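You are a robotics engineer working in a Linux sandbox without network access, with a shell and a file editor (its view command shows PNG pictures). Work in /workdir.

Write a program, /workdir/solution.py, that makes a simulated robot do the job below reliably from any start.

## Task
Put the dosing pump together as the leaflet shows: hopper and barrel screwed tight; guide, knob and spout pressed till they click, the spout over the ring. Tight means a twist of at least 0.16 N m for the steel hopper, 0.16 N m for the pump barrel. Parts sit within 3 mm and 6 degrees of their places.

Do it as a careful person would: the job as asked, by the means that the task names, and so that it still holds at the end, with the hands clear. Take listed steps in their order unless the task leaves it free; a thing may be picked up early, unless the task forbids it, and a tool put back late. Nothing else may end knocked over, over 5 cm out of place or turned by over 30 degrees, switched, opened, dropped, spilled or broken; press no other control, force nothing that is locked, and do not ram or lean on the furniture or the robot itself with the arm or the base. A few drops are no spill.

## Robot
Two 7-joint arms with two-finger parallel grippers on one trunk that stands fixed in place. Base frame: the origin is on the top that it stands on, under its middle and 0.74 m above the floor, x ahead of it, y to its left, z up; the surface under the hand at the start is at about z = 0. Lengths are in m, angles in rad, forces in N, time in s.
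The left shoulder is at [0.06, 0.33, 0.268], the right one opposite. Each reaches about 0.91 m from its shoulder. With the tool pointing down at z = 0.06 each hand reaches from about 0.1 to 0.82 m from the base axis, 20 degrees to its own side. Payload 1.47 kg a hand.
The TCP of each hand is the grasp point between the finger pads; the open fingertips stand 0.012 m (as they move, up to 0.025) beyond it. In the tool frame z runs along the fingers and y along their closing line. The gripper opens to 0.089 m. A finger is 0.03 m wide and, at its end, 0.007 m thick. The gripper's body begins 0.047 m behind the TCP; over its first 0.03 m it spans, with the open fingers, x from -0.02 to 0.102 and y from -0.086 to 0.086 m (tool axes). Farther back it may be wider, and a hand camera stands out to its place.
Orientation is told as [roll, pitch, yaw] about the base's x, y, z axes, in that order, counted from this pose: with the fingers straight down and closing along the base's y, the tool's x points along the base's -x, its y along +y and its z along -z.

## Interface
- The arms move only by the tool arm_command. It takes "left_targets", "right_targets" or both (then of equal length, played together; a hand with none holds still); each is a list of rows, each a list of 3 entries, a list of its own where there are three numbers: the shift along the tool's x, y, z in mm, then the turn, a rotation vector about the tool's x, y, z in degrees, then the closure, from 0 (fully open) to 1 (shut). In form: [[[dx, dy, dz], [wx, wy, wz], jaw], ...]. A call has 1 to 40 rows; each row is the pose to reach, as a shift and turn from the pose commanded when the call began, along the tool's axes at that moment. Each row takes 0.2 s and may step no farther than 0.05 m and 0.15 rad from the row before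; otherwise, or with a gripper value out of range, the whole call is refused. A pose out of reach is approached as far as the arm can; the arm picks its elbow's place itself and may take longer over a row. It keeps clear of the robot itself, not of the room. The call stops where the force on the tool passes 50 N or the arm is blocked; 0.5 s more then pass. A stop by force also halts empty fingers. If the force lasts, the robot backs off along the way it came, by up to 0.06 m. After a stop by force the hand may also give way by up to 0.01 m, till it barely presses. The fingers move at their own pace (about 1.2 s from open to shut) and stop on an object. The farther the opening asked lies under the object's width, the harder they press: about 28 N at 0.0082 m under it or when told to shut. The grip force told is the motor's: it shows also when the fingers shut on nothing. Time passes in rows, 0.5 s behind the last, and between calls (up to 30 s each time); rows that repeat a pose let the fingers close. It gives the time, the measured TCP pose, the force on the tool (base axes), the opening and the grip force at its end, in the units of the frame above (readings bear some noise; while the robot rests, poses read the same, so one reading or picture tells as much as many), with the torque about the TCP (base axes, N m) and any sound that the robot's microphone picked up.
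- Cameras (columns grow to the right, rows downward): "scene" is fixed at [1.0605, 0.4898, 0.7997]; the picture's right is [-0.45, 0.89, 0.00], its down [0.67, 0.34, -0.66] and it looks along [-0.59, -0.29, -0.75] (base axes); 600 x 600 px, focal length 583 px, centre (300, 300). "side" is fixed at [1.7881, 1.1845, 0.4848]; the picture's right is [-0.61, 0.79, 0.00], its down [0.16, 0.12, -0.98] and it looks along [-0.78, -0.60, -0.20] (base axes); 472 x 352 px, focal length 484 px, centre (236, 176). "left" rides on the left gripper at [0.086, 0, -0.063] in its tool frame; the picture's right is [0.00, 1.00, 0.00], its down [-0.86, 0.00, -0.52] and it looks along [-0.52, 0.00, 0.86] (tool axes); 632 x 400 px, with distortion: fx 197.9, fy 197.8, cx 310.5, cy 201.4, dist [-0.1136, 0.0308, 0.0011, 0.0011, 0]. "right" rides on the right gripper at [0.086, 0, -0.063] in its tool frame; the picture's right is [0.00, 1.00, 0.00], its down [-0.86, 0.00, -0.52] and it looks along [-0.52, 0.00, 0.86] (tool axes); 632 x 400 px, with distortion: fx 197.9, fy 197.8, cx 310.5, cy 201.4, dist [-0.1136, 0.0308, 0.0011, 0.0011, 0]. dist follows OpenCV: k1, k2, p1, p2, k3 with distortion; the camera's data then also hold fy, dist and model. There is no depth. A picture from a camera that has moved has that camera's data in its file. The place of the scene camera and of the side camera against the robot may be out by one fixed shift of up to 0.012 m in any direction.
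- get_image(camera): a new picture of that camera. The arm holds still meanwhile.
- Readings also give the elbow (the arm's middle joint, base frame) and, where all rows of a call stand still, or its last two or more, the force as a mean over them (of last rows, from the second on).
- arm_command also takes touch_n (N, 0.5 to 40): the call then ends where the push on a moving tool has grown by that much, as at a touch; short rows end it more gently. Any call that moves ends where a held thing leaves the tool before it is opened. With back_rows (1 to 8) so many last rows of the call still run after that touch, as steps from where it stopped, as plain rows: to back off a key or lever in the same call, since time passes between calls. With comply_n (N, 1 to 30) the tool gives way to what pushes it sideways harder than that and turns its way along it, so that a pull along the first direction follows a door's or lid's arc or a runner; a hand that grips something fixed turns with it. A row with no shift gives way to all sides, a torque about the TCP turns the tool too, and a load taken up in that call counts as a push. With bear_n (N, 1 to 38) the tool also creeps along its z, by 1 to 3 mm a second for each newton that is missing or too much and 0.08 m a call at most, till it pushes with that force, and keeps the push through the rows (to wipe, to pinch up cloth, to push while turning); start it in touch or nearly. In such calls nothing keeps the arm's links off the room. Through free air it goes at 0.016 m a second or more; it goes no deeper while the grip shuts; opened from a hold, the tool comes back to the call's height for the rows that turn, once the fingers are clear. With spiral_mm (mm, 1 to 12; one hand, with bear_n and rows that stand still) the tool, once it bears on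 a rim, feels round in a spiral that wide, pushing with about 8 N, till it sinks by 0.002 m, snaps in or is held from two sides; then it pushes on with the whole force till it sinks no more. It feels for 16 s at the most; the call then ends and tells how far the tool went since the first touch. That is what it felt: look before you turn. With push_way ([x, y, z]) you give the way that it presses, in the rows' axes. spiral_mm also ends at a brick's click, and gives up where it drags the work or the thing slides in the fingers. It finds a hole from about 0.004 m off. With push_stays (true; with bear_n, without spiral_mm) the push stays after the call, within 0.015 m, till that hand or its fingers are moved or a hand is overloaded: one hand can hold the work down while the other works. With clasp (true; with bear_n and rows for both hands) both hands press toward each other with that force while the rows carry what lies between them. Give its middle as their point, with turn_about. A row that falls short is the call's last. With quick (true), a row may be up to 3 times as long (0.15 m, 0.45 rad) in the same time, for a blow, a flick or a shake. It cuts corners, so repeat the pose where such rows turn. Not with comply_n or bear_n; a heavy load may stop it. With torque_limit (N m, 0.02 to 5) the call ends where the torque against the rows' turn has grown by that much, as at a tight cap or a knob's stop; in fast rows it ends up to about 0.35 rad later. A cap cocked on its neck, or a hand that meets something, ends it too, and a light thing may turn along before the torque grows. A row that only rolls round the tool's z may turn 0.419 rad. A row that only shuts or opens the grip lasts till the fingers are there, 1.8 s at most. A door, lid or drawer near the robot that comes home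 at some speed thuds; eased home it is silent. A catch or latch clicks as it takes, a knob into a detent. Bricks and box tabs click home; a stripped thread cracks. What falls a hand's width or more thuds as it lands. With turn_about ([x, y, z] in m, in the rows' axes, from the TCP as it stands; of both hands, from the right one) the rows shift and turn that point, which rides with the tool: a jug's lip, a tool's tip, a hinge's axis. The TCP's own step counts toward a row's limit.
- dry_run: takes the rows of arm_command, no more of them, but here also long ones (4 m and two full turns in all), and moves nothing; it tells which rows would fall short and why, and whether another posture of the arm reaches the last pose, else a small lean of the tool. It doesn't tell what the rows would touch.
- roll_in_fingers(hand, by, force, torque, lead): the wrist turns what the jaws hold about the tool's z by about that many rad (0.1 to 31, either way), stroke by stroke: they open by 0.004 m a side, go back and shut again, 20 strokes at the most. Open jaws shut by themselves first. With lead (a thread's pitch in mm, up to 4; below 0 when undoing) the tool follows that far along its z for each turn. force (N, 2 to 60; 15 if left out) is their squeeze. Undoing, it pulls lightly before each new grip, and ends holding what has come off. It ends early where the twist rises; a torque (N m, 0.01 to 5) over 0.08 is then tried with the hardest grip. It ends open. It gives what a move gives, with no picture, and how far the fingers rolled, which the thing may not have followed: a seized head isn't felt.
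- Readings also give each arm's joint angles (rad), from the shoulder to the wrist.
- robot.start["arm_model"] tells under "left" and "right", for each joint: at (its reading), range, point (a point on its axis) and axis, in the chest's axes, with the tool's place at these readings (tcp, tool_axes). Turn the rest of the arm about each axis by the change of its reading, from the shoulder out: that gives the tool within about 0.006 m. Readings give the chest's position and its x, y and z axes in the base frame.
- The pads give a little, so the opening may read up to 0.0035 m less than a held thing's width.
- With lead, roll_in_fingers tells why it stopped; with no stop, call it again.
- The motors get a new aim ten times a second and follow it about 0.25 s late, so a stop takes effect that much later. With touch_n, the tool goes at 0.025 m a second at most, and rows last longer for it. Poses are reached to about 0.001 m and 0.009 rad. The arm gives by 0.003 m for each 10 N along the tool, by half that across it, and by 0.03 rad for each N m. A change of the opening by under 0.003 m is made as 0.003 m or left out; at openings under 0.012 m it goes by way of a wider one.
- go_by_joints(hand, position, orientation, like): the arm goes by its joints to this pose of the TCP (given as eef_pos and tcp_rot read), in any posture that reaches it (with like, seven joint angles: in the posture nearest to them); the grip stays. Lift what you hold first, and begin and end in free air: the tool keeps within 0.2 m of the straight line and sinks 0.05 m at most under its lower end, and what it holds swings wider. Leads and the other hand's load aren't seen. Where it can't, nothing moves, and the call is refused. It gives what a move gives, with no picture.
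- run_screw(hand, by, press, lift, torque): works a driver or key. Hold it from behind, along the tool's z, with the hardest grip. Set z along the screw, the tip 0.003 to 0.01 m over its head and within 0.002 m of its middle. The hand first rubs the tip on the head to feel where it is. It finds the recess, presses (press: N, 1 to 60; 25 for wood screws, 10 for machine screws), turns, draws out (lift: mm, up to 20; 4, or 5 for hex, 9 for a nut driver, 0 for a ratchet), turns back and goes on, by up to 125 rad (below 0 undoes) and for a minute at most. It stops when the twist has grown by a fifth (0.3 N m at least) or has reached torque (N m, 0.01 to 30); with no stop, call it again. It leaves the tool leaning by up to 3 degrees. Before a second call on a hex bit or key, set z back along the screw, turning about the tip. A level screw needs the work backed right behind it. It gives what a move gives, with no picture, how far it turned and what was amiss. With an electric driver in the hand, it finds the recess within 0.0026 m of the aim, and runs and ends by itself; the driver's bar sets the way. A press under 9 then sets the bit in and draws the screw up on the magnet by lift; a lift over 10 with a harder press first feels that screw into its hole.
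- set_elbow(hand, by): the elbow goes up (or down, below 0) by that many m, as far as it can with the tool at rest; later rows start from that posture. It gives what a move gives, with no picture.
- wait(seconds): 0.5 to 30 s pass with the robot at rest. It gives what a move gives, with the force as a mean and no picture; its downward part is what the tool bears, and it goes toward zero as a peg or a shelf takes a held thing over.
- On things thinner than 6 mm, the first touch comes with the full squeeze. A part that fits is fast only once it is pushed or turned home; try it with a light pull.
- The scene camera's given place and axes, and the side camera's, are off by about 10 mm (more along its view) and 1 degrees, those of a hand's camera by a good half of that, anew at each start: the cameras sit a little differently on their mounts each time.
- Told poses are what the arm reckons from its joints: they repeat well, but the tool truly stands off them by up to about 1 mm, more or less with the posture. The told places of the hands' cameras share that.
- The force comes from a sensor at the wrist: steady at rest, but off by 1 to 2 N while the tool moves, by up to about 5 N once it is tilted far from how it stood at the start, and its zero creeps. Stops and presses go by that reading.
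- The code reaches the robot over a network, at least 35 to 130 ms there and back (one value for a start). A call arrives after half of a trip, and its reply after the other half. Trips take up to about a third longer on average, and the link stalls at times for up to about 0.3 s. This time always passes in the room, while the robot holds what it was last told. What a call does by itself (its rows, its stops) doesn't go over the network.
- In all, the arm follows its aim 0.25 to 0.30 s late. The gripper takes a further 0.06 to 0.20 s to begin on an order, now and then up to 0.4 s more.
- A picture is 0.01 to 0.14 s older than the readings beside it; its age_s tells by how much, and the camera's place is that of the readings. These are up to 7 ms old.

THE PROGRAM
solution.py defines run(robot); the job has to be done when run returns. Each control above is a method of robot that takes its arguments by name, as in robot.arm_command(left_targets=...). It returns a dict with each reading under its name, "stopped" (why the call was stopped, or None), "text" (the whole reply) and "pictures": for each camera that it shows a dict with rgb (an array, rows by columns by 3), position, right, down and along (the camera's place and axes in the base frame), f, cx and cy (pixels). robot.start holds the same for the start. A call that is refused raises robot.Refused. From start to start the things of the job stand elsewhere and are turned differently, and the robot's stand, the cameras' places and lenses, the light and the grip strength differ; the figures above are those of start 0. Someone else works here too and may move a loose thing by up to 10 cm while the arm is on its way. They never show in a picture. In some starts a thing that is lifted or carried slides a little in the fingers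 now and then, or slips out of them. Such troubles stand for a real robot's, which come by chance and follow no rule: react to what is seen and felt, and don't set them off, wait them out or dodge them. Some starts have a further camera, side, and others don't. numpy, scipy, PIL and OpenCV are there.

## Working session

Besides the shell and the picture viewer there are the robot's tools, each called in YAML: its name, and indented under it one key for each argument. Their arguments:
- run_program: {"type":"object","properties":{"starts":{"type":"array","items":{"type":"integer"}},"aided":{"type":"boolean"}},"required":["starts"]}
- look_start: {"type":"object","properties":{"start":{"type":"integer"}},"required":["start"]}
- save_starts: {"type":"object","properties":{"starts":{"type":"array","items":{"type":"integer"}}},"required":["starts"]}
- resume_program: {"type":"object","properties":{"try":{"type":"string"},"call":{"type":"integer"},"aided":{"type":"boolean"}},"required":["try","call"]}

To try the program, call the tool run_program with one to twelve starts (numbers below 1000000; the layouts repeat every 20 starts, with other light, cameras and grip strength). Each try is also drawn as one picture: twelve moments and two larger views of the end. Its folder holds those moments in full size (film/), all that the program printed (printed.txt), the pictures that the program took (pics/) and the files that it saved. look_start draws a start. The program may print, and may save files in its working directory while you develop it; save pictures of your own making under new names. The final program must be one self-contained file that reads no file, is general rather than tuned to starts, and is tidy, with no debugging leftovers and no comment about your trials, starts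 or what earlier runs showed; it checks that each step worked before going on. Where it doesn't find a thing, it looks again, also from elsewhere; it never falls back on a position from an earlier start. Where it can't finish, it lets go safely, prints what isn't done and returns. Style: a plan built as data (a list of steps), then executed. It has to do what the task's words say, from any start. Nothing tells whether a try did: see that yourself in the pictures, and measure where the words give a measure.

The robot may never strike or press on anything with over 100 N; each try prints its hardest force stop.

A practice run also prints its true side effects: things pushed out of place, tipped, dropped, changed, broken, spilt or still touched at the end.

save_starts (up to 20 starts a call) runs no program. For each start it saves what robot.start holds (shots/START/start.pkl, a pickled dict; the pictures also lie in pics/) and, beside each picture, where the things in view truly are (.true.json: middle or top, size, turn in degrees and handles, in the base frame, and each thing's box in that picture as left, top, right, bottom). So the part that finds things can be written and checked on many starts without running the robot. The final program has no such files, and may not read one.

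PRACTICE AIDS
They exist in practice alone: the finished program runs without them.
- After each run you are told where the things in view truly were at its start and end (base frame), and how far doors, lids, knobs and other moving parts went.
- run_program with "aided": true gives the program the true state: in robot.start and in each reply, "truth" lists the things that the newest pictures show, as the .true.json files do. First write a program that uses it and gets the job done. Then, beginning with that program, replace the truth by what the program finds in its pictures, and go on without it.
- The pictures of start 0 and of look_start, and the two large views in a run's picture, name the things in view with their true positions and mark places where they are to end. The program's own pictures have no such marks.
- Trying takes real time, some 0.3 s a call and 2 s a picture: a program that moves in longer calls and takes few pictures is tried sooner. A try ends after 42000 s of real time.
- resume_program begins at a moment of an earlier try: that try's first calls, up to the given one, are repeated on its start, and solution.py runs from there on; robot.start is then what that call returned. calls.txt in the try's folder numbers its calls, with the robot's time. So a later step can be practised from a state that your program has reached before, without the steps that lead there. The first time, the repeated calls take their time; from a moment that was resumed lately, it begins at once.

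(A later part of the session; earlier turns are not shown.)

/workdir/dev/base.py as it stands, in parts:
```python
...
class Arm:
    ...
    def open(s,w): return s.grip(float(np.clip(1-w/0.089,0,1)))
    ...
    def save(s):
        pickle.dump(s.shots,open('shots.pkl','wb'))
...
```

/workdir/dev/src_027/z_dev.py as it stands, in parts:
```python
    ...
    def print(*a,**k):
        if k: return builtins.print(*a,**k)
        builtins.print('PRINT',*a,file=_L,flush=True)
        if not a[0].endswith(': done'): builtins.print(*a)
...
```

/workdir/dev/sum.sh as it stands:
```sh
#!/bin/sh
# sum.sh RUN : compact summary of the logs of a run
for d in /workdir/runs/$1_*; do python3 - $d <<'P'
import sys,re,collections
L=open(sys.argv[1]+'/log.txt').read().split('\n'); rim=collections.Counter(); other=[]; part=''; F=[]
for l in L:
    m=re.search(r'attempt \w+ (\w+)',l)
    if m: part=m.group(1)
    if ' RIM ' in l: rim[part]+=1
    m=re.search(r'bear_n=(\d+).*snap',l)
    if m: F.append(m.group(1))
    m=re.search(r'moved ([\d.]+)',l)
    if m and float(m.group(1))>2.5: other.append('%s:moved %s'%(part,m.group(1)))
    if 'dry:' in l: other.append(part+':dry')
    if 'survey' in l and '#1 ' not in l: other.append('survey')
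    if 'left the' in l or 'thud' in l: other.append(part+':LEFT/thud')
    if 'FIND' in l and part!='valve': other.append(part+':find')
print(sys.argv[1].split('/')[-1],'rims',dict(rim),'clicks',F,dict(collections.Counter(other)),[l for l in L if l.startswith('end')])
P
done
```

run_program:
  starts: [20,21,24,25,28,30,31]
  aided: true

```text
start 20: the program ran to its end; ended at 633 s after 374 calls; force stops 0; side effects: none; picture: runs/028_start20/film.png
truly, at the start (base frame, m): dosing pump base middle [0.517, 0.175, 0.045], turned 13.0 degrees; inlet valve middle [0.754, 0.334, 0.018], turned 174.0 degrees; pump piston middle [0.325, 0.17, 0.056], turned 180.0 degrees; hopper lid middle [0.832, 0.311, 0.018], turned 174.0 degrees; steel hopper middle [0.816, 0.207, 0.053], turned 174.0 degrees; pump barrel middle [0.245, 0.17, 0.042], turned 180.0 degrees; rod guide middle [0.327, 0.235, 0.012], turned 180.0 degrees; piston knob middle [0.327, 0.302, 0.016], turned 180.0 degrees; filling spout middle [0.25, 0.298, 0.052], turned 180.0 degrees; dosing pump leaflet middle [0.645, -0.049, 0.133], turned 170.0 degrees; washed pump tray middle [0.285, 0.23, 0.02], turned 180.0 degrees
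truly, at the end (base frame, m): dosing pump base middle [0.517, 0.175, 0.045], turned 13.0 degrees; inlet valve middle [0.451, 0.18, 0.092], turned 153.0 degrees; pump piston middle [0.52, 0.196, 0.13], turned -137.0 degrees; hopper lid middle [0.453, 0.18, 0.183], turned 154.0 degrees; steel hopper middle [0.452, 0.18, 0.127], turned 171.0 degrees; pump barrel middle [0.52, 0.196, 0.116], turned -117.0 degrees; rod guide middle [0.52, 0.196, 0.152], turned -100.0 degrees; piston knob middle [0.52, 0.196, 0.186], turned -161.0 degrees; filling spout middle [0.581, 0.187, 0.091], turned 12.0 degrees; washed hopper tray middle [0.792, 0.265, 0.006], turned 174.0 degrees; dosing pump leaflet middle [0.645, -0.049, 0.133], turned 170.0 degrees; washed pump tray middle [0.285, 0.23, 0.02], turned -180.0 degrees

start 21: the program ran to its end; ended at 638 s after 390 calls; force stops 0; side effects: none; picture: runs/028_start21/film.png
truly, at the start (base frame, m): dosing pump base middle [0.491, 0.206, 0.045], turned -104.0 degrees; inlet valve middle [0.713, 0.305, 0.018], turned 170.0 degrees; pump piston middle [0.325, 0.17, 0.056], turned 180.0 degrees; hopper lid middle [0.789, 0.276, 0.018], turned 170.0 degrees; steel hopper middle [0.766, 0.174, 0.053], turned 170.0 degrees; pump barrel middle [0.245, 0.17, 0.042], turned 180.0 degrees; rod guide middle [0.327, 0.235, 0.012], turned 180.0 degrees; piston knob middle [0.327, 0.302, 0.016], turned 180.0 degrees; filling spout middle [0.25, 0.298, 0.052], turned -180.0 degrees; dosing pump leaflet middle [0.525, -0.097, 0.133], turned 171.0 degrees; washed pump tray middle [0.285, 0.23, 0.02], turned 180.0 degrees
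truly, at the end (base frame, m): dosing pump base middle [0.491, 0.206, 0.045], turned -104.0 degrees; inlet valve middle [0.525, 0.261, 0.092], turned 164.0 degrees; pump piston middle [0.508, 0.193, 0.13], turned 109.0 degrees; hopper lid middle [0.525, 0.261, 0.183], turned 166.0 degrees; steel hopper middle [0.525, 0.261, 0.127], turned -175.0 degrees; pump barrel middle [0.508, 0.193, 0.116], turned 131.0 degrees; rod guide middle [0.508, 0.193, 0.152], turned 120.0 degrees; piston knob middle [0.508, 0.193, 0.186], turned 85.0 degrees; filling spout middle [0.472, 0.143, 0.091], turned -104.0 degrees; dosing pump leaflet middle [0.525, -0.097, 0.133], turned 171.0 degrees; washed pump tray middle [0.285, 0.23, 0.02], turned -180.0 degrees; washed hopper tray middle [0.746, 0.233, 0.006], turned 170.0 degrees

start 24: the program ran to its end; ended at 679 s after 398 calls; force stops 0; side effects: none; picture: runs/028_start24/film.png
truly, at the start (base frame, m): dosing pump base middle [0.516, 0.222, 0.045], turned 114.0 degrees; inlet valve middle [0.736, 0.317, 0.018], turned 175.0 degrees; pump piston middle [0.325, 0.17, 0.056], turned 180.0 degrees; hopper lid middle [0.815, 0.295, 0.018], turned 175.0 degrees; steel hopper middle [0.801, 0.191, 0.053], turned 175.0 degrees; pump barrel middle [0.245, 0.17, 0.042], turned 180.0 degrees; rod guide middle [0.327, 0.235, 0.012], turned 180.0 degrees; piston knob middle [0.327, 0.302, 0.016], turned 180.0 degrees; filling spout middle [0.25, 0.298, 0.052], turned 180.0 degrees; dosing pump leaflet middle [0.45, -0.075, 0.133], turned -172.0 degrees; washed pump tray middle [0.285, 0.23, 0.02], turned 180.0 degrees
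truly, at the end (base frame, m): dosing pump base middle [0.516, 0.222, 0.045], turned 114.0 degrees; inlet valve middle [0.523, 0.156, 0.092], turned 155.0 degrees; pump piston middle [0.495, 0.22, 0.13], turned -36.0 degrees; hopper lid middle [0.523, 0.156, 0.183], turned 158.0 degrees; steel hopper middle [0.523, 0.157, 0.127], turned 171.0 degrees; pump barrel middle [0.495, 0.221, 0.116], turned -13.0 degrees; rod guide middle [0.495, 0.221, 0.152], turned -12.0 degrees; piston knob middle [0.495, 0.22, 0.186], turned -83.0 degrees; filling spout middle [0.491, 0.283, 0.091], turned 116.0 degrees; washed pump tray middle [0.285, 0.23, 0.02], turned -180.0 degrees; dosing pump leaflet middle [0.45, -0.075, 0.133], turned -172.0 degrees

start 25: the program ran to its end; ended at 628 s after 359 calls; force stops 0; side effects: filler valve on the floor; picture: runs/028_start25/film.png
truly, at the start (base frame, m): dosing pump base middle [0.503, 0.235, 0.045], turned -111.0 degrees; inlet valve middle [0.738, 0.29, 0.018], turned -179.0 degrees; pump piston middle [0.329, 0.157, 0.056], turned -177.0 degrees; hopper lid middle [0.818, 0.277, 0.018], turned -179.0 degrees; steel hopper middle [0.815, 0.172, 0.053], turned -179.0 degrees; pump barrel middle [0.249, 0.153, 0.042], turned -177.0 degrees; rod guide middle [0.328, 0.222, 0.012], turned -177.0 degrees; piston knob middle [0.325, 0.289, 0.016], turned -177.0 degrees; filling spout middle [0.248, 0.281, 0.052], turned -177.0 degrees; dosing pump leaflet middle [0.473, -0.084, 0.133], turned 178.0 degrees; washed pump tray middle [0.286, 0.215, 0.02], turned -177.0 degrees
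truly, at the end (base frame, m): dosing pump base middle [0.503, 0.235, 0.045], turned -111.0 degrees; inlet valve middle [0.162, 0.464, -0.732], turned -65.0 degrees; pump piston middle [0.52, 0.22, 0.13], turned 102.0 degrees; hopper lid middle [0.544, 0.286, 0.183], turned -180.0 degrees; steel hopper middle [0.544, 0.286, 0.127], turned -161.0 degrees; pump barrel middle [0.519, 0.221, 0.116], turned 122.0 degrees; rod guide middle [0.519, 0.221, 0.152], turned 114.0 degrees; piston knob middle [0.52, 0.22, 0.186], turned 80.0 degrees; filling spout middle [0.477, 0.174, 0.091], turned -111.0 degrees; washed pump tray middle [0.286, 0.215, 0.02], turned -177.0 degrees; dosing pump leaflet middle [0.473, -0.084, 0.133], turned 178.0 degrees; washed hopper tray middle [0.784, 0.226, 0.006], turned -179.0 degrees
inlet valve: the arm stopped short (stopped in row 6 (left hand): the held thing left the tool; the commanded pose is now the measured one)
pump piston: the arm stopped short (stopped in row 5 (left hand): the held thing left the tool; the commanded pose is now the measured one)

start 28: the program ran to its end; ended at 664 s after 363 calls; force stops 0; side effects: none; picture: runs/028_start28/film.png
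truly, at the start (base frame, m): dosing pump base middle [0.449, 0.204, 0.045], turned 4.0 degrees; inlet valve middle [0.622, 0.295, 0.018], turned -165.0 degrees; pump piston middle [0.275, 0.17, 0.056], turned 180.0 degrees; hopper lid middle [0.704, 0.301, 0.018], turned -165.0 degrees; steel hopper middle [0.725, 0.198, 0.053], turned -165.0 degrees; pump barrel middle [0.195, 0.17, 0.042], turned 180.0 degrees; rod guide middle [0.277, 0.235, 0.012], turned 180.0 degrees; piston knob middle [0.277, 0.302, 0.016], turned 180.0 degrees; filling spout middle [0.2, 0.298, 0.052], turned 180.0 degrees; dosing pump leaflet middle [0.564, -0.095, 0.133], turned 175.0 degrees; washed pump tray middle [0.235, 0.23, 0.02], turned 180.0 degrees; washed hopper tray middle [0.682, 0.243, 0.006], turned -165.0 degrees
truly, at the end (base frame, m): dosing pump base middle [0.448, 0.204, 0.045], turned 4.0 degrees; inlet valve middle [0.385, 0.22, 0.092], turned 179.0 degrees; pump piston middle [0.455, 0.225, 0.13], turned -139.0 degrees; hopper lid middle [0.384, 0.22, 0.183], turned 178.0 degrees; steel hopper middle [0.385, 0.22, 0.127], turned -166.0 degrees; pump barrel middle [0.455, 0.225, 0.116], turned -15.0 degrees; rod guide middle [0.455, 0.225, 0.152], turned -118.0 degrees; piston knob middle [0.455, 0.225, 0.186], turned -53.0 degrees; filling spout middle [0.514, 0.207, 0.091], turned 3.0 degrees; washed hopper tray middle [0.682, 0.243, 0.006], turned -165.0 degrees; washed pump tray middle [0.235, 0.23, 0.02], turned 180.0 degrees; dosing pump leaflet middle [0.564, -0.095, 0.133], turned 175.0 degrees

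start 30: the program ran to its end; ended at 642 s after 362 calls; force stops 0; side effects: none; picture: runs/028_start30/film.png
truly, at the start (base frame, m): dosing pump base middle [0.515, 0.254, 0.045], turned 64.0 degrees; inlet valve middle [0.745, 0.34, 0.018], turned 177.0 degrees; pump piston middle [0.332, 0.156, 0.056], turned -176.0 degrees; hopper lid middle [0.824, 0.32, 0.018], turned 177.0 degrees; steel hopper middle [0.812, 0.216, 0.053], turned 177.0 degrees; pump barrel middle [0.252, 0.151, 0.042], turned -176.0 degrees; rod guide middle [0.329, 0.221, 0.012], turned -176.0 degrees; piston knob middle [0.324, 0.288, 0.016], turned -176.0 degrees; filling spout middle [0.248, 0.279, 0.052], turned -176.0 degrees; dosing pump leaflet middle [0.555, -0.049, 0.133], turned -177.0 degrees; washed pump tray middle [0.288, 0.213, 0.02], turned -176.0 degrees
truly, at the end (base frame, m): dosing pump base middle [0.515, 0.255, 0.045], turned 64.0 degrees; inlet valve middle [0.469, 0.209, 0.092], turned 158.0 degrees; pump piston middle [0.501, 0.271, 0.13], turned -83.0 degrees; hopper lid middle [0.469, 0.208, 0.183], turned 161.0 degrees; steel hopper middle [0.469, 0.208, 0.127], turned 176.0 degrees; pump barrel middle [0.5, 0.271, 0.116], turned -60.0 degrees; rod guide middle [0.5, 0.271, 0.152], turned -68.0 degrees; piston knob middle [0.501, 0.271, 0.186], turned -105.0 degrees; filling spout middle [0.547, 0.313, 0.091], turned 63.0 degrees; washed pump tray middle [0.287, 0.213, 0.02], turned -176.0 degrees; washed hopper tray middle [0.786, 0.272, 0.006], turned 177.0 degrees; dosing pump leaflet middle [0.555, -0.049, 0.133], turned -177.0 degrees

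start 31: the program ran to its end; ended at 650 s after 378 calls; force stops 0; side effects: none; picture: runs/028_start31/film.png
truly, at the start (base frame, m): dosing pump base middle [0.549, 0.169, 0.045], turned -69.0 degrees; inlet valve middle [0.718, 0.289, 0.018], turned -176.0 degrees; pump piston middle [0.33, 0.164, 0.056], turned -175.0 degrees; hopper lid middle [0.799, 0.279, 0.018], turned -176.0 degrees; steel hopper middle [0.8, 0.174, 0.053], turned -176.0 degrees; pump barrel middle [0.25, 0.157, 0.042], turned -175.0 degrees; rod guide middle [0.326, 0.229, 0.012], turned -175.0 degrees; piston knob middle [0.32, 0.296, 0.016], turned -175.0 degrees; filling spout middle [0.244, 0.285, 0.052], turned -175.0 degrees; washed pump tray middle [0.285, 0.221, 0.02], turned -175.0 degrees; dosing pump leaflet middle [0.583, -0.085, 0.133], turned 176.0 degrees
truly, at the end (base frame, m): dosing pump base middle [0.549, 0.169, 0.045], turned -69.0 degrees; inlet valve middle [0.545, 0.234, 0.092], turned 95.0 degrees; pump piston middle [0.571, 0.169, 0.13], turned 146.0 degrees; hopper lid middle [0.546, 0.235, 0.183], turned 176.0 degrees; steel hopper middle [0.546, 0.234, 0.127], turned -167.0 degrees; pump barrel middle [0.57, 0.169, 0.116], turned 166.0 degrees; rod guide middle [0.57, 0.169, 0.152], turned 159.0 degrees; piston knob middle [0.571, 0.169, 0.186], turned 124.0 degrees; filling spout middle [0.57, 0.107, 0.091], turned -69.0 degrees; dosing pump leaflet middle [0.583, -0.085, 0.133], turned 176.0 degrees; washed hopper tray middle [0.767, 0.227, 0.006], turned -176.0 degrees; washed pump tray middle [0.284, 0.221, 0.02], turned -175.0 degrees
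inlet valve: the inlet valve is not where it was
```

```bash
cd /workdir; sh dev/sum.sh 028; sed -n 1,80p runs/028_start25/log.txt | cut -c1-260
```

```text
028_start20 rims {'guide': 1, 'spout': 3} clicks ['25', '38', '25'] {'piston:find': 1} ['end calls 374 t 632.5 cpu 95']
028_start21 rims {'knob': 1, 'spout': 5} clicks ['31', '38', '10'] {} ['end calls 390 t 637.6 cpu 91']
028_start24 rims {'valve': 1, 'hopper': 1, 'lid': 1, 'guide': 2, 'spout': 1} clicks ['31', '25', '25'] {'hopper:find': 1, 'barrel:find': 1, 'piston:find': 1} ['end calls 398 t 679.4 cpu 98']
028_start25 rims {} clicks ['25', '25', '18'] {'valve:LEFT/thud': 3, 'hopper:find': 1, 'piston:LEFT/thud': 1} ['end calls 359 t 627.7 cpu 92']
028_start28 rims {} clicks ['38', '31', '18'] {'piston:find': 1, 'spout:find': 1} ['end calls 363 t 664.2 cpu 98']
028_start30 rims {} clicks ['25', '25', '25'] {} ['end calls 362 t 641.8 cpu 90']
028_start31 rims {} clicks ['25', '38', '18'] {'survey': 1, 'hopper:find': 1, 'spout:find': 1} ['end calls 378 t 650.0 cpu 100']
#1 attempt inlet valve
#1 survey 
     FIND [737.4, 290.0, 4.0] y0.0 share 0.56
     FIND [814.4, 172.1, 4.0] y0.0 share 0.51
     FIND [818.1, 277.0, 4.0] y-0.0 share 0.49
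     FIND [248.2, 152.7, 4.0] y-0.0 share 0.51
     FIND [328.6, 156.9, 4.0] y0.0 share 0.58
     FIND [327.3, 221.7, 4.0] y-0.0 share 0.80
     FIND [324.2, 288.7, 4.0] y-0.0 share 0.71
     FIND [248.5, 257.7, 24.5] y-177.2 share 0.61
     FIND [503.2, 235.0, 0.0] y-110.8 share 0.54
  mount [-3.5, 4.3, -7.5, 5.1, 9.3, 5.7]
     FIND [737.0, 290.1, 4.0] y-0.0 share 0.61
     FIND [814.2, 172.0, 4.0] y0.0 share 0.65
     FIND [817.4, 276.9, 4.0] y-0.0 share 0.58
     FIND [249.3, 152.7, 4.0] y-0.0 share 0.56
     FIND [329.2, 156.9, 4.0] y-0.0 share 0.62
     FIND [328.0, 221.8, 4.0] y-0.0 share 0.82
     FIND [324.9, 288.5, 4.0] y0.0 share 0.72
     FIND [249.7, 257.7, 24.5] y-177.3 share 0.60
     FIND [503.4, 234.9, 0.0] y-110.8 share 0.64
  mount [-3.5, 4.3, -7.5, 5.1, 9.3, 5.7]
     follow 9 [737.0, 290.1, 4.0] y-0.0 share 0.61
     follow 9 [814.2, 172.0, 4.0] y0.0 share 0.65
     follow 9 [817.4, 276.9, 4.0] y-0.0 share 0.58
     follow 9 [249.3, 152.7, 4.0] y-0.0 share 0.56
     follow 9 [329.2, 156.9, 4.0] y-0.0 share 0.62
     follow 9 [328.0, 221.8, 4.0] y-0.0 share 0.82
     follow 9 [324.9, 288.5, 4.0] y0.0 share 0.72
     follow 9 [249.7, 257.7, 24.5] y-177.3 share 0.60
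     follow 9 [503.4, 234.9, 0.0] y-110.8 share 0.64
    grip tilt 0.0 None swivel 0.00
     follow 1 [736.9, 290.0, 4.0] y-0.0 share 0.46
    spot inlet valve pic 10 moved 0.1 TRUE [738.0, 290.0] y-179.0 t0 z[4.0, 32.0]
     follow 1 [737.7, 290.0, 4.0] y-0.0 share 0.52
     follow 2 [737.1, 289.9, 4.0] y-0.0 share 0.49
    spot inlet valve pic 11 moved 0.2 TRUE [738.0, 290.0] y-179.0 t0 z[4.0, 32.0]
#24 take 
   #30 t76 touch_=6 p [737.4, 290.1, 43.8] rot [0.0, 0.0, 3.08] F [-0.1, 0.2, 0.3] Tz 0.01 w34.9   
    weight -0.10 TRUE [738.0, 290.0] y-179.0 t0 z[34.0, 62.0]
#32 carry 
     follow 1 [503.2, 234.9, 0.0] y-110.7 share 0.54
    spot pump base pic 12 moved 0.3 TRUE [503.0, 235.0] y-111.0 t0 z[0.0, 90.0]
   #36 t85  p [543.8, 286.9, 223.0] rot [0.0, 0.0, 3.04] F [0.1, 0.1, -0.1] Tz 0.01 w0.0 foot [543.5, 286.8, 183.0] w 6 (left hand): the held thing left  ['heard: thud']
PRINT inlet valve: the arm stopped short (stopped in row 6 (left hand): the held thing left the tool; the commanded pose is now the measured one)
#36 recover 
   #37 t86  p [543.9, 286.9, 223.3] rot [0.0, 0.0, 3.04] F [0.0, 0.4, 0.1] Tz 0.01 w22.9 foot [543.6, 286.8, 183.3]  ['heard: thud']
#38 attempt inlet valve
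#38 inspect 
     follow 1 [503.9, 234.8, 0.0] y-110.7 share 0.67
    spot pump base pic 13 moved 0.7 TRUE [503.0, 235.0] y-111.0 t0 z[0.0, 90.0]
     rise -5.6 share 0.23 TRUE [162.0, 464.0] y-65.0 t97 z[-744.0, -719.0]
PRINT inlet valve: done
#39 attempt steel hopper
    grip tilt 0.4 None swivel 0.00
     follow 1 [814.5, 171.5, 4.0] y0.0 share 0.87
    spot steel hopper pic 14 moved 0.5 TRUE [815.0, 172.0] y-179.0 t0 z[4.0, 102.0]
     follow 1 [814.7, 171.5, 4.0] y0.0 share 0.73
     follow 2 [814.6, 171.5, 4.0] y0.0 share 0.80
    spot steel hopper pic 15 moved 0.1 TRUE [815.0, 172.0] y-179.0 t0 z[4.0, 102.0]
#44 take 
   #48 t99 touch_=6 p [811.3, 172.7, 91.7] rot [0.0, 0.4, 2.93] F [0.1, 0.1, -0.1] Tz 0.01 w88.8   
    weight 1.90 TRUE [815.0, 172.0] y-179.0 t0 z[34.0, 132.0]
#50 carry 
     rise -3.6 share 0.63 TRUE [489.0, 292.0] y-171.0 t0 z[222.0, 320.0]
     follow 1 [504.4, 235.7, 0.0] y-111.1 share 0.39
     FIND [504.4, 235.8, 0.0] y-111.1 share 0.39
    spot pump base pic 16 moved 1.4 TRUE [503.0, 235.0] y-111.0 t0 z[0.0, 90.0]
     rise -3.2 share 0.65 TRUE [546.0, 288.0] y-171.0 t0 z[119.0, 217.0]
     follow 1 [503.1, 234.7, 0.0] y-110.8 share 0.76
     follow 2 [503.3, 234.9, 0.0] y-110.8 share 0.48
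    spot pump base pic 17 moved 1.6 TRUE [503.0, 235.0] y-111.0 t0 z[0.0, 90.0]
#58 lower 
   #60 t121 touch_=3 p [540.8, 286.4, 175.8] rot [0.0, 0.4, 3.05] F [-0.2, 0.0, -2.4] Tz -0.03 w56.7 foot [544.3, 285.9, 84.5] w 8 (left hand): the force on the too 
    DOWN steel hopper [544.3, 285.9, 84.5] seat [544.1, 285.7, 84.0] TRUE [544.0, 286.0] y-170.0 t0 z[84.0, 182.0]
#62 screw 
#62 inspect 
     follow 1 [503.5, 235.5, 0.0] y-110.8 share 0.73
    spot pump base pic 18 moved 0.7 TRUE [503.0, 235.0] y-111.0 t0 z[0.0, 90.0]
     rise -0.1 share 0.62 TRUE [544.0, 286.0] y-170.0 t0 z[84.0, 182.0]
```

View /workdir/runs/028_start25/film.png

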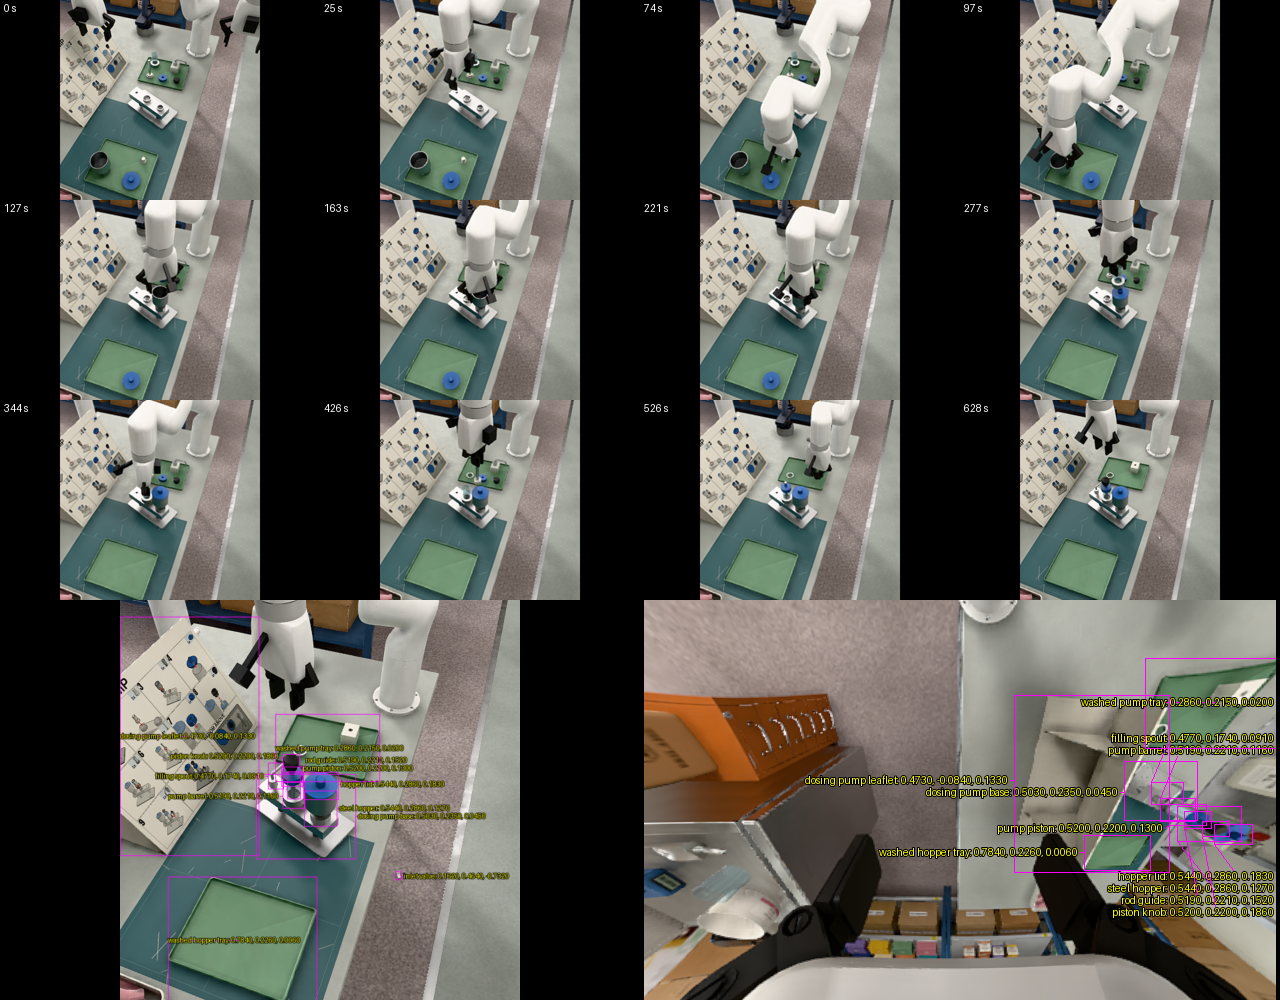

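```bash
cd /workdir; grep -n -A45 'attempt pump piston' runs/028_start25/log.txt | head -80 | cut -c1-260; echo; grep -h 'rise' runs/028_start25/log.txt | cut -c1-120; echo; sed -n 28,42p runs/028_start25/calls.txt | cut -c1-250; ls runs/028_start25/pics | head -20
```

```text
164:#206 attempt pump piston
165-    grip tilt 0.0 None swivel 0.00
166-     follow 1 [329.0, 157.4, 4.0] y0.0 share 0.51
167-    spot pump piston pic 31 moved 0.6 TRUE [329.0, 157.0] y-177.0 t0 z[4.0, 108.0]
168-     follow 1 [329.2, 157.1, 4.0] y0.0 share 0.73
169-     follow 2 [329.0, 157.3, 4.0] y0.0 share 0.62
170-    spot pump piston pic 32 moved 0.1 TRUE [329.0, 157.0] y-177.0 t0 z[4.0, 108.0]
171-#211 take 
172-   #213 t401 touch_=6 p [328.5, 157.2, 112.4] rot [-0.0, 0.0, 2.57] F [0.2, -0.4, 0.7] Tz 0.01 w35.3   
173-   #215 t404  p [328.4, 157.5, 142.3] rot [-0.0, 0.0, 2.57] F [0.2, -0.2, 0.5] Tz 0.01 w0.0 foot [329.4, 157.5, 34.0] w 5 (left hand): the held thing left  
174-PRINT pump piston: the arm stopped short (stopped in row 5 (left hand): the held thing left the tool; the commanded pose is now the measured one)
175-#215 recover 
176:#217 attempt pump piston
177-    grip tilt 0.0 None swivel 0.00
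178-     follow 1 [329.2, 157.4, 4.0] y0.0 share 0.61
179-    spot pump piston pic 33 moved 0.2 TRUE [330.0, 157.0] y180.0 t0 z[4.0, 108.0]
180-     follow 1 [329.6, 157.5, 4.0] y0.0 share 0.70
181-     follow 2 [329.4, 157.5, 4.0] y0.0 share 0.68
182-    spot pump piston pic 34 moved 0.2 TRUE [330.0, 157.0] y180.0 t0 z[4.0, 108.0]
183-#222 take 
184-   #227 t418 touch_=6 p [329.2, 157.6, 112.5] rot [-0.0, 0.0, 2.57] F [0.3, -0.2, 0.7] Tz 0.00 w34.9   
185-    weight 0.80 TRUE [330.0, 157.0] y179.0 t0 z[34.0, 138.0]
186-#229 carry 
187-     follow 1 [504.0, 234.8, 0.0] y-110.4 share 0.49
188-    spot pump base pic 35 moved 0.8 TRUE [503.0, 235.0] y-111.0 t0 z[0.0, 90.0]
189-     follow 1 [503.7, 235.1, 0.0] y-110.8 share 0.52
190-     follow 2 [503.9, 235.0, 0.0] y-110.6 share 0.50
191-    spot pump base pic 36 moved 0.6 TRUE [503.0, 235.0] y-111.0 t0 z[0.0, 90.0]
192-#239 lower 
193-   #242 t448 touch_=3 p [519.8, 220.5, 188.0] rot [-0.0, 0.01, 1.21] F [0.0, -0.3, 1.1] Tz 0.01 w10.1 foot [519.7, 219.3, 78.5] w 15 (left hand): the force on the to 
194-    DOWN pump piston [519.7, 219.3, 78.5] seat [519.8, 220.5, 78.0] TRUE [520.0, 220.0] y102.0 t0 z[78.0, 182.0]
195-#244 inspect 
196-     follow 1 [503.7, 235.5, 0.0] y-110.7 share 0.54
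197-    spot pump base pic 37 moved 0.6 TRUE [503.0, 235.0] y-111.0 t0 z[0.0, 90.0]
198-     rise -1.8 share 0.57 TRUE [519.0, 220.0] y102.0 t0 z[78.0, 182.0]
199-PRINT pump piston: done
200-#245 attempt rod guide
201-    grip tilt 0.0 None swivel -0.40
202-     follow 1 [328.0, 222.0, 4.0] y-0.0 share 0.80
203-    spot rod guide pic 38 moved 0.3 TRUE [328.0, 222.0] y-177.0 t0 z[4.0, 19.0]
204-     follow 1 [327.8, 222.4, 4.0] y-0.0 share 0.79
205-     follow 2 [327.9, 222.2, 4.0] y-0.0 share 0.81
206-    spot rod guide pic 39 moved 0.2 TRUE [328.0, 222.0] y-177.0 t0 z[4.0, 19.0]
207-#250 take 
208-   #254 t464 touch_=6 p [328.1, 222.9, 30.2] rot [-0.0, -0.0, 2.35] F [0.2, -0.3, 0.6] Tz 0.01 w59.6   
209-    weight 0.30 TRUE [328.0, 221.0] y-178.0 t0 z[34.0, 49.0]
210-#256 carry 
211-     rise 0.3 share 0.52 TRUE [541.0, 276.0] y113.0 t0 z[225.0, 240.0]
212-     follow 1 [503.3, 235.4, 0.0] y-110.6 share 0.62
213-    spot pump base pic 40 moved 0.6 TRUE [503.0, 235.0] y-111.0 t0 z[0.0, 90.0]
214-     rise 0.5 share 0.50 TRUE [520.0, 220.0] y113.0 t0 z[194.0, 209.0]
215-     follow 1 [503.6, 235.8, 0.0] y-110.6 share 0.55
216-     follow 2 [503.4, 235.5, 0.0] y-110.6 share 0.58
217-    spot pump base pic 41 moved 0.2 TRUE [503.0, 235.0] y-111.0 t0 z[0.0, 90.0]
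218-#265 lower 
219-   #267 t488 touch_=3 p [519.6, 221.0, 172.4] rot [-0.0, 0.0, 1.21] F [0.5, 0.3, 1.4] Tz 0.02 w37.6 foot [519.5, 220.4, 146.1] w 15 (left hand): the force on the to 
220-    DOWN rod guide [519.5, 220.4, 146.1] seat [519.3, 220.9, 146.0] TRUE [519.0, 220.0] y113.0 t0 z[146.0, 161.0]
221-#269 press 

     rise -5.6 share 0.23 TRUE [162.0, 464.0] y-65.0 t97 z[-744.0, -719.0]
     rise -3.6 share 0.63 TRUE [489.0, 292.0] y-171.0 t0 z[222.0, 320.0]
     rise -3.2 share 0.65 TRUE [546.0, 288.0] y-171.0 t0 z[119.0, 217.0]
     rise -0.1 share 0.62 TRUE [544.0, 286.0] y-170.0 t0 z[84.0, 182.0]
     rise -0.3 share 0.68 TRUE [544.0, 286.0] y-161.0 t0 z[78.0, 176.0]
     rise -0.1 share 0.54 TRUE [489.0, 290.0] y-180.0 t0 z[226.0, 254.0]
     rise 0.3 share 0.51 TRUE [544.0, 285.0] y-180.0 t0 z[189.0, 217.0]
     rise -0.3 share 0.62 TRUE [544.0, 286.0] y-180.0 t0 z[169.0, 197.0]
     rise -5.3 share 0.43 TRUE [541.0, 278.0] y114.0 t0 z[217.0, 292.0]
     rise -5.5 share 0.37 TRUE [520.0, 220.0] y114.0 t0 z[100.0, 175.0]
     rise 0.6 share 0.47 TRUE [519.0, 221.0] y114.0 t0 z[84.0, 159.0]
     rise 0.6 share 0.49 TRUE [519.0, 221.0] y122.0 t0 z[78.0, 153.0]
     rise -1.8 share 0.57 TRUE [519.0, 220.0] y102.0 t0 z[78.0, 182.0]
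     rise 0.3 share 0.52 TRUE [541.0, 276.0] y113.0 t0 z[225.0, 240.0]
     rise 0.5 share 0.50 TRUE [520.0, 220.0] y113.0 t0 z[194.0, 209.0]
     rise -0.6 share 0.62 TRUE [519.0, 220.0] y113.0 t0 z[146.0, 161.0]
     rise -0.5 share 0.65 TRUE [519.0, 221.0] y114.0 t0 z[145.0, 160.0]
     rise 0.9 share 0.58 TRUE [540.0, 276.0] y81.0 t0 z[225.0, 249.0]
     rise 0.5 share 0.63 TRUE [519.0, 220.0] y81.0 t0 z[194.0, 218.0]
     rise 0.9 share 0.61 TRUE [520.0, 221.0] y81.0 t0 z[175.0, 199.0]
     rise -1.3 share 0.69 TRUE [520.0, 220.0] y80.0 t0 z[174.0, 198.0]

28 73.0 s arm_command
29 74.0 s arm_command
30 75.9 s arm_command
31 77.3 s arm_command
32 79.0 s arm_command
33 79.1 s dry_run
34 82.6 s arm_command
35 82.7 s get_image
36 84.7 s arm_command
37 86.0 s arm_command
38 87.2 s arm_command
39 87.4 s get_image
40 87.8 s dry_run
41 91.7 s arm_command
42 91.8 s get_image
000_left.json
000_left.png
000_right.json
000_right.png
000_scene.json
000_scene.png
000_side.json
000_side.png
004_left.json
004_left.png
006_left.json
006_left.png
009_left.json
009_left.png
011_left.json
011_left.png
014_left.json
014_left.png
016_left.json
016_left.png
```

```bash
cd /workdir; for d in runs/027_* runs/028_*; do echo $d; awk '/attempt/{p=$3" "$4} /inspect/{i=1} /carry|lower|take/{i=0} /rise|swing/{ if(i) printf "%s:%s/%s  ", p,$2,$4}' $d/log.txt; echo; done
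```

```text
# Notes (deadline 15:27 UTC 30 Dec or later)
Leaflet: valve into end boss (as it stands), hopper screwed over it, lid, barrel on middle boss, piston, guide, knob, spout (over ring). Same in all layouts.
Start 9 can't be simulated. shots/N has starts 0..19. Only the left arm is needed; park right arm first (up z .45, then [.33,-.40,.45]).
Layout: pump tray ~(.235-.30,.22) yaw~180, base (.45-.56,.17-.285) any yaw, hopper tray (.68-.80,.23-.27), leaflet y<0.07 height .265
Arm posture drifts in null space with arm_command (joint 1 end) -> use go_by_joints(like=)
Left q7 = yaw - azimuth + pi (limit 3.054) -> keep yaw-azimuth in (-6.19,-0.09), middle -pi = camera on the outer side. Vertical-tool reach 0.72 from shoulder (.06,.33): lid & hopper need a tilted grasp.
Vertical tool needs r>=~0.22 from shoulder (q4 limit) -> spout (r .14-.19) needs tilt. Gripper = xArm G1: finger pivot y = w/2+.026 (+.012 radius), .049..037 behind TCP; tips .012(open)..025(shut) beyond TCP.
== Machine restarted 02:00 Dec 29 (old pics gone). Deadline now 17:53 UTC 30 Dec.
Run 025 (experiment): deeper off-axis tube grip jammed the spout in its holder, lifted and spilled the tray (start 18). Run 026: collar grip lifts cleanly; each slide (1 per ~25 s in slide starts) = tilt +3deg, yaw +-4deg. -> carry by collar, let go, press by tube (self-aligns).
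Run 027 (aided log; 2,3,7,14,6,15): 6/6 with collar carry + pecks (dev/src_027 = that source)
runs/027_start14
inlet valve:-0.9/0.43  steel hopper:0.7/0.68  steel hopper:0.2/0.66  hopper lid:-1.4/0.49  pump barrel:0.6/0.51  pump barrel:0.5/0.45  pump piston:-0.2/0.55  rod guide:-0.1/0.68  rod guide:-0.4/0.66  piston knob:-0.2/0.65  piston knob:-0.8/0.67  filling spout:-2.2/0.46  filling spout:-2.6/0.46  
runs/027_start15
inlet valve:-1.0/0.46  steel hopper:0.7/0.62  steel hopper:0.2/0.57  hopper lid:0.1/0.58  pump barrel:-0.0/0.43  pump barrel:0.4/0.48  pump piston:-1.1/0.53  rod guide:-0.5/0.73  rod guide:-0.6/0.75  piston knob:0.6/0.66  piston knob:-0.7/0.64  filling spout:3.0/0.51  filling spout:-0.5/0.47  
runs/027_start2
inlet valve:-0.4/0.40  steel hopper:0.5/0.66  steel hopper:0.1/0.66  hopper lid:-0.1/0.58  pump barrel:-0.3/0.45  pump barrel:-0.2/0.40  pump piston:-1.2/0.40  rod guide:-0.8/0.71  rod guide:-0.9/0.68  piston knob:0.6/0.60  piston knob:0.1/0.60  filling spout:0.7/0.41  filling spout:0.7/0.40  
runs/027_start3
inlet valve:0.6/0.46  steel hopper:0.4/0.69  steel hopper:-0.3/0.69  hopper lid:-0.7/0.62  pump barrel:-0.4/0.42  pump barrel:-0.2/0.46  pump piston:-0.6/0.26  rod guide:-0.7/0.71  rod guide:-1.2/0.72  piston knob:-0.9/0.60  piston knob:-0.1/0.58  filling spout:-0.1/0.40  filling spout:0.7/0.43  
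runs/027_start6
inlet valve:-0.2/0.37  steel hopper:0.8/0.62  steel hopper:-0.5/0.64  hopper lid:-1.2/0.54  pump barrel:0.9/0.46  pump barrel:0.7/0.46  pump piston:-0.7/0.49  rod guide:0.4/0.62  rod guide:-0.3/0.67  piston knob:-0.1/0.64  piston knob:-0.1/0.69  filling spout:1.1/0.49  filling spout:-1.8/0.48  
runs/027_start7
inlet valve:-1.2/0.40  steel hopper:0.1/0.62  steel hopper:0.3/0.63  hopper lid:-1.0/0.64  pump barrel:-0.8/0.34  pump barrel:-0.2/0.38  pump piston:-1.4/0.40  rod guide:-0.7/0.69  rod guide:-0.8/0.70  piston knob:0.1/0.60  piston knob:0.6/0.58  filling spout:-0.1/0.47  filling spout:1.8/0.53  
runs/028_start20
inlet valve:-0.0/0.37  steel hopper:1.5/0.73  steel hopper:0.7/0.61  hopper lid:-1.4/0.52  pump barrel:0.7/0.39  pump barrel:0.3/0.43  pump piston:-0.7/0.42  rod guide:-0.6/0.72  rod guide:-0.8/0.71  piston knob:0.3/0.63  piston knob:0.3/0.60  filling spout:1.7/0.48  filling spout:-2.0/0.59  
runs/028_start21
inlet valve:1.3/0.36  steel hopper:0.4/0.68  steel hopper:0.0/0.64  hopper lid:-0.7/0.62  pump barrel:1.1/0.38  pump barrel:0.4/0.52  pump piston:0.0/0.52  rod guide:-0.4/0.60  rod guide:-0.2/0.65  piston knob:-0.1/0.67  piston knob:-0.7/0.70  filling spout:-1.9/0.51  filling spout:-1.8/0.47  
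runs/028_start24
inlet valve:0.1/0.32  steel hopper:1.5/0.71  steel hopper:0.7/0.67  hopper lid:-0.1/0.62  pump barrel:-1.2/0.37  pump barrel:0.6/0.29  pump piston:-0.8/0.46  rod guide:-0.8/0.73  rod guide:-1.2/0.74  piston knob:0.8/0.60  piston knob:0.5/0.62  filling spout:-9.9/0.41  filling spout:1.4/0.49  
runs/028_start25
inlet valve:-5.6/0.23  steel hopper:-0.1/0.62  steel hopper:-0.3/0.68  hopper lid:-0.3/0.62  pump barrel:0.6/0.47  pump barrel:0.6/0.49  pump piston:-1.8/0.57  rod guide:-0.6/0.62  rod guide:-0.5/0.65  piston knob:0.9/0.61  piston knob:-1.3/0.69  filling spout:-0.5/0.53  filling spout:-0.4/0.48  
runs/028_start28
inlet valve:-0.3/0.49  steel hopper:-0.3/0.59  steel hopper:-0.9/0.61  hopper lid:0.4/0.58  pump barrel:-0.6/0.39  pump barrel:-0.1/0.40  pump piston:-1.6/0.35  rod guide:-1.2/0.65  rod guide:-1.9/0.69  piston knob:-0.9/0.56  piston knob:-1.0/0.62  filling spout:-0.2/0.38  filling spout:-1.4/0.54  
runs/028_start30
inlet valve:0.4/0.52  steel hopper:0.4/0.72  steel hopper:-0.2/0.63  hopper lid:-0.2/0.62  pump barrel:-0.1/0.44  pump barrel:0.3/0.48  pump piston:-1.2/0.39  rod guide:-0.6/0.76  rod guide:-0.6/0.73  piston knob:1.2/0.67  piston knob:0.2/0.67  filling spout:-1.3/0.55  filling spout:-0.3/0.46  
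runs/028_start31
inlet valve:1.1/0.41  steel hopper:-0.1/0.63  steel hopper:-0.6/0.62  hopper lid:-0.4/0.57  pump barrel:0.6/0.41  pump barrel:0.9/0.46  pump piston:-0.0/0.46  rod guide:-0.4/0.60  rod guide:-0.5/0.63  piston knob:-0.0/0.59  piston knob:-0.4/0.60  filling spout:-0.3/0.47  filling spout:-0.2/0.37  
```

```bash
cd /workdir; ls runs/028_start25/pics | sed -n 20,45p | tr '\n' ' '; ls runs/028_start25; cat runs/028_start25/pics/035_left.json | head -c 1500; python3 - <<'P'
from PIL import Image
import glob
a=[Image.open('/workdir/runs/028_start25/pics/%s_left.png'%n).convert('RGB') for n in ('035','039')]
b=[Image.open(f).convert('RGB') for f in sorted(glob.glob('/workdir/runs/028_start30/pics/*_left.png'))[12:14]]
W=Image.new('RGB',(1400,1400))
for i,im in enumerate(a+b):
    W.paste(im.crop((200,130,420,350)).resize((700,700),Image.BICUBIC),((i%2)*700,(i//2)*700))
W.resize((1100,1100)).save('/workdir/view/valve25.png')
P
```

```text
016_left.png 019_left.json 019_left.png 021_left.json 021_left.png 024_left.json 024_left.png 028_left.json 028_left.png 031_left.json 031_left.png 044_left.json 044_left.png 049_left.json 049_left.png 053_left.json 053_left.png 055_left.json 055_left.png 066_left.json 066_left.png 069_left.json 069_left.png 078_left.json 078_left.png 132_left.json calls.txt
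film
film.png
log.txt
pics
printed.txt
solution.pycat: runs/028_start25/pics/035_left.json: No such file or directory
Traceback (most recent call last):
  File "<stdin>", line 3, in <module>
FileNotFoundError: [Errno 2] No such file or directory: '/workdir/runs/028_start25/pics/035_left.png'
```

View /workdir/view/valve25.png

```text
The path /workdir/view/valve25.png does not exist. Please provide a valid path.
```

```bash
cd /workdir; python3 - <<'P'
from PIL import Image
import glob
g=lambda r:sorted(glob.glob('/workdir/runs/%s/pics/*_left.png'%r))
a=g('028_start25')[12:14]; b=g('028_start30')[12:15:2]
print(a,b)
W=Image.new('RGB',(1400,1400))
for i,f in enumerate(a+b):
    W.paste(Image.open(f).convert('RGB').crop((200,130,420,350)).resize((700,700),Image.BICUBIC),((i%2)*700,(i//2)*700))
W.resize((1100,1100)).save('/workdir/view/valve25.png')
P
```

```text
['/workdir/runs/028_start25/pics/044_left.png', '/workdir/runs/028_start25/pics/049_left.png'] ['/workdir/runs/028_start30/pics/040_left.png', '/workdir/runs/028_start30/pics/054_left.png']
```

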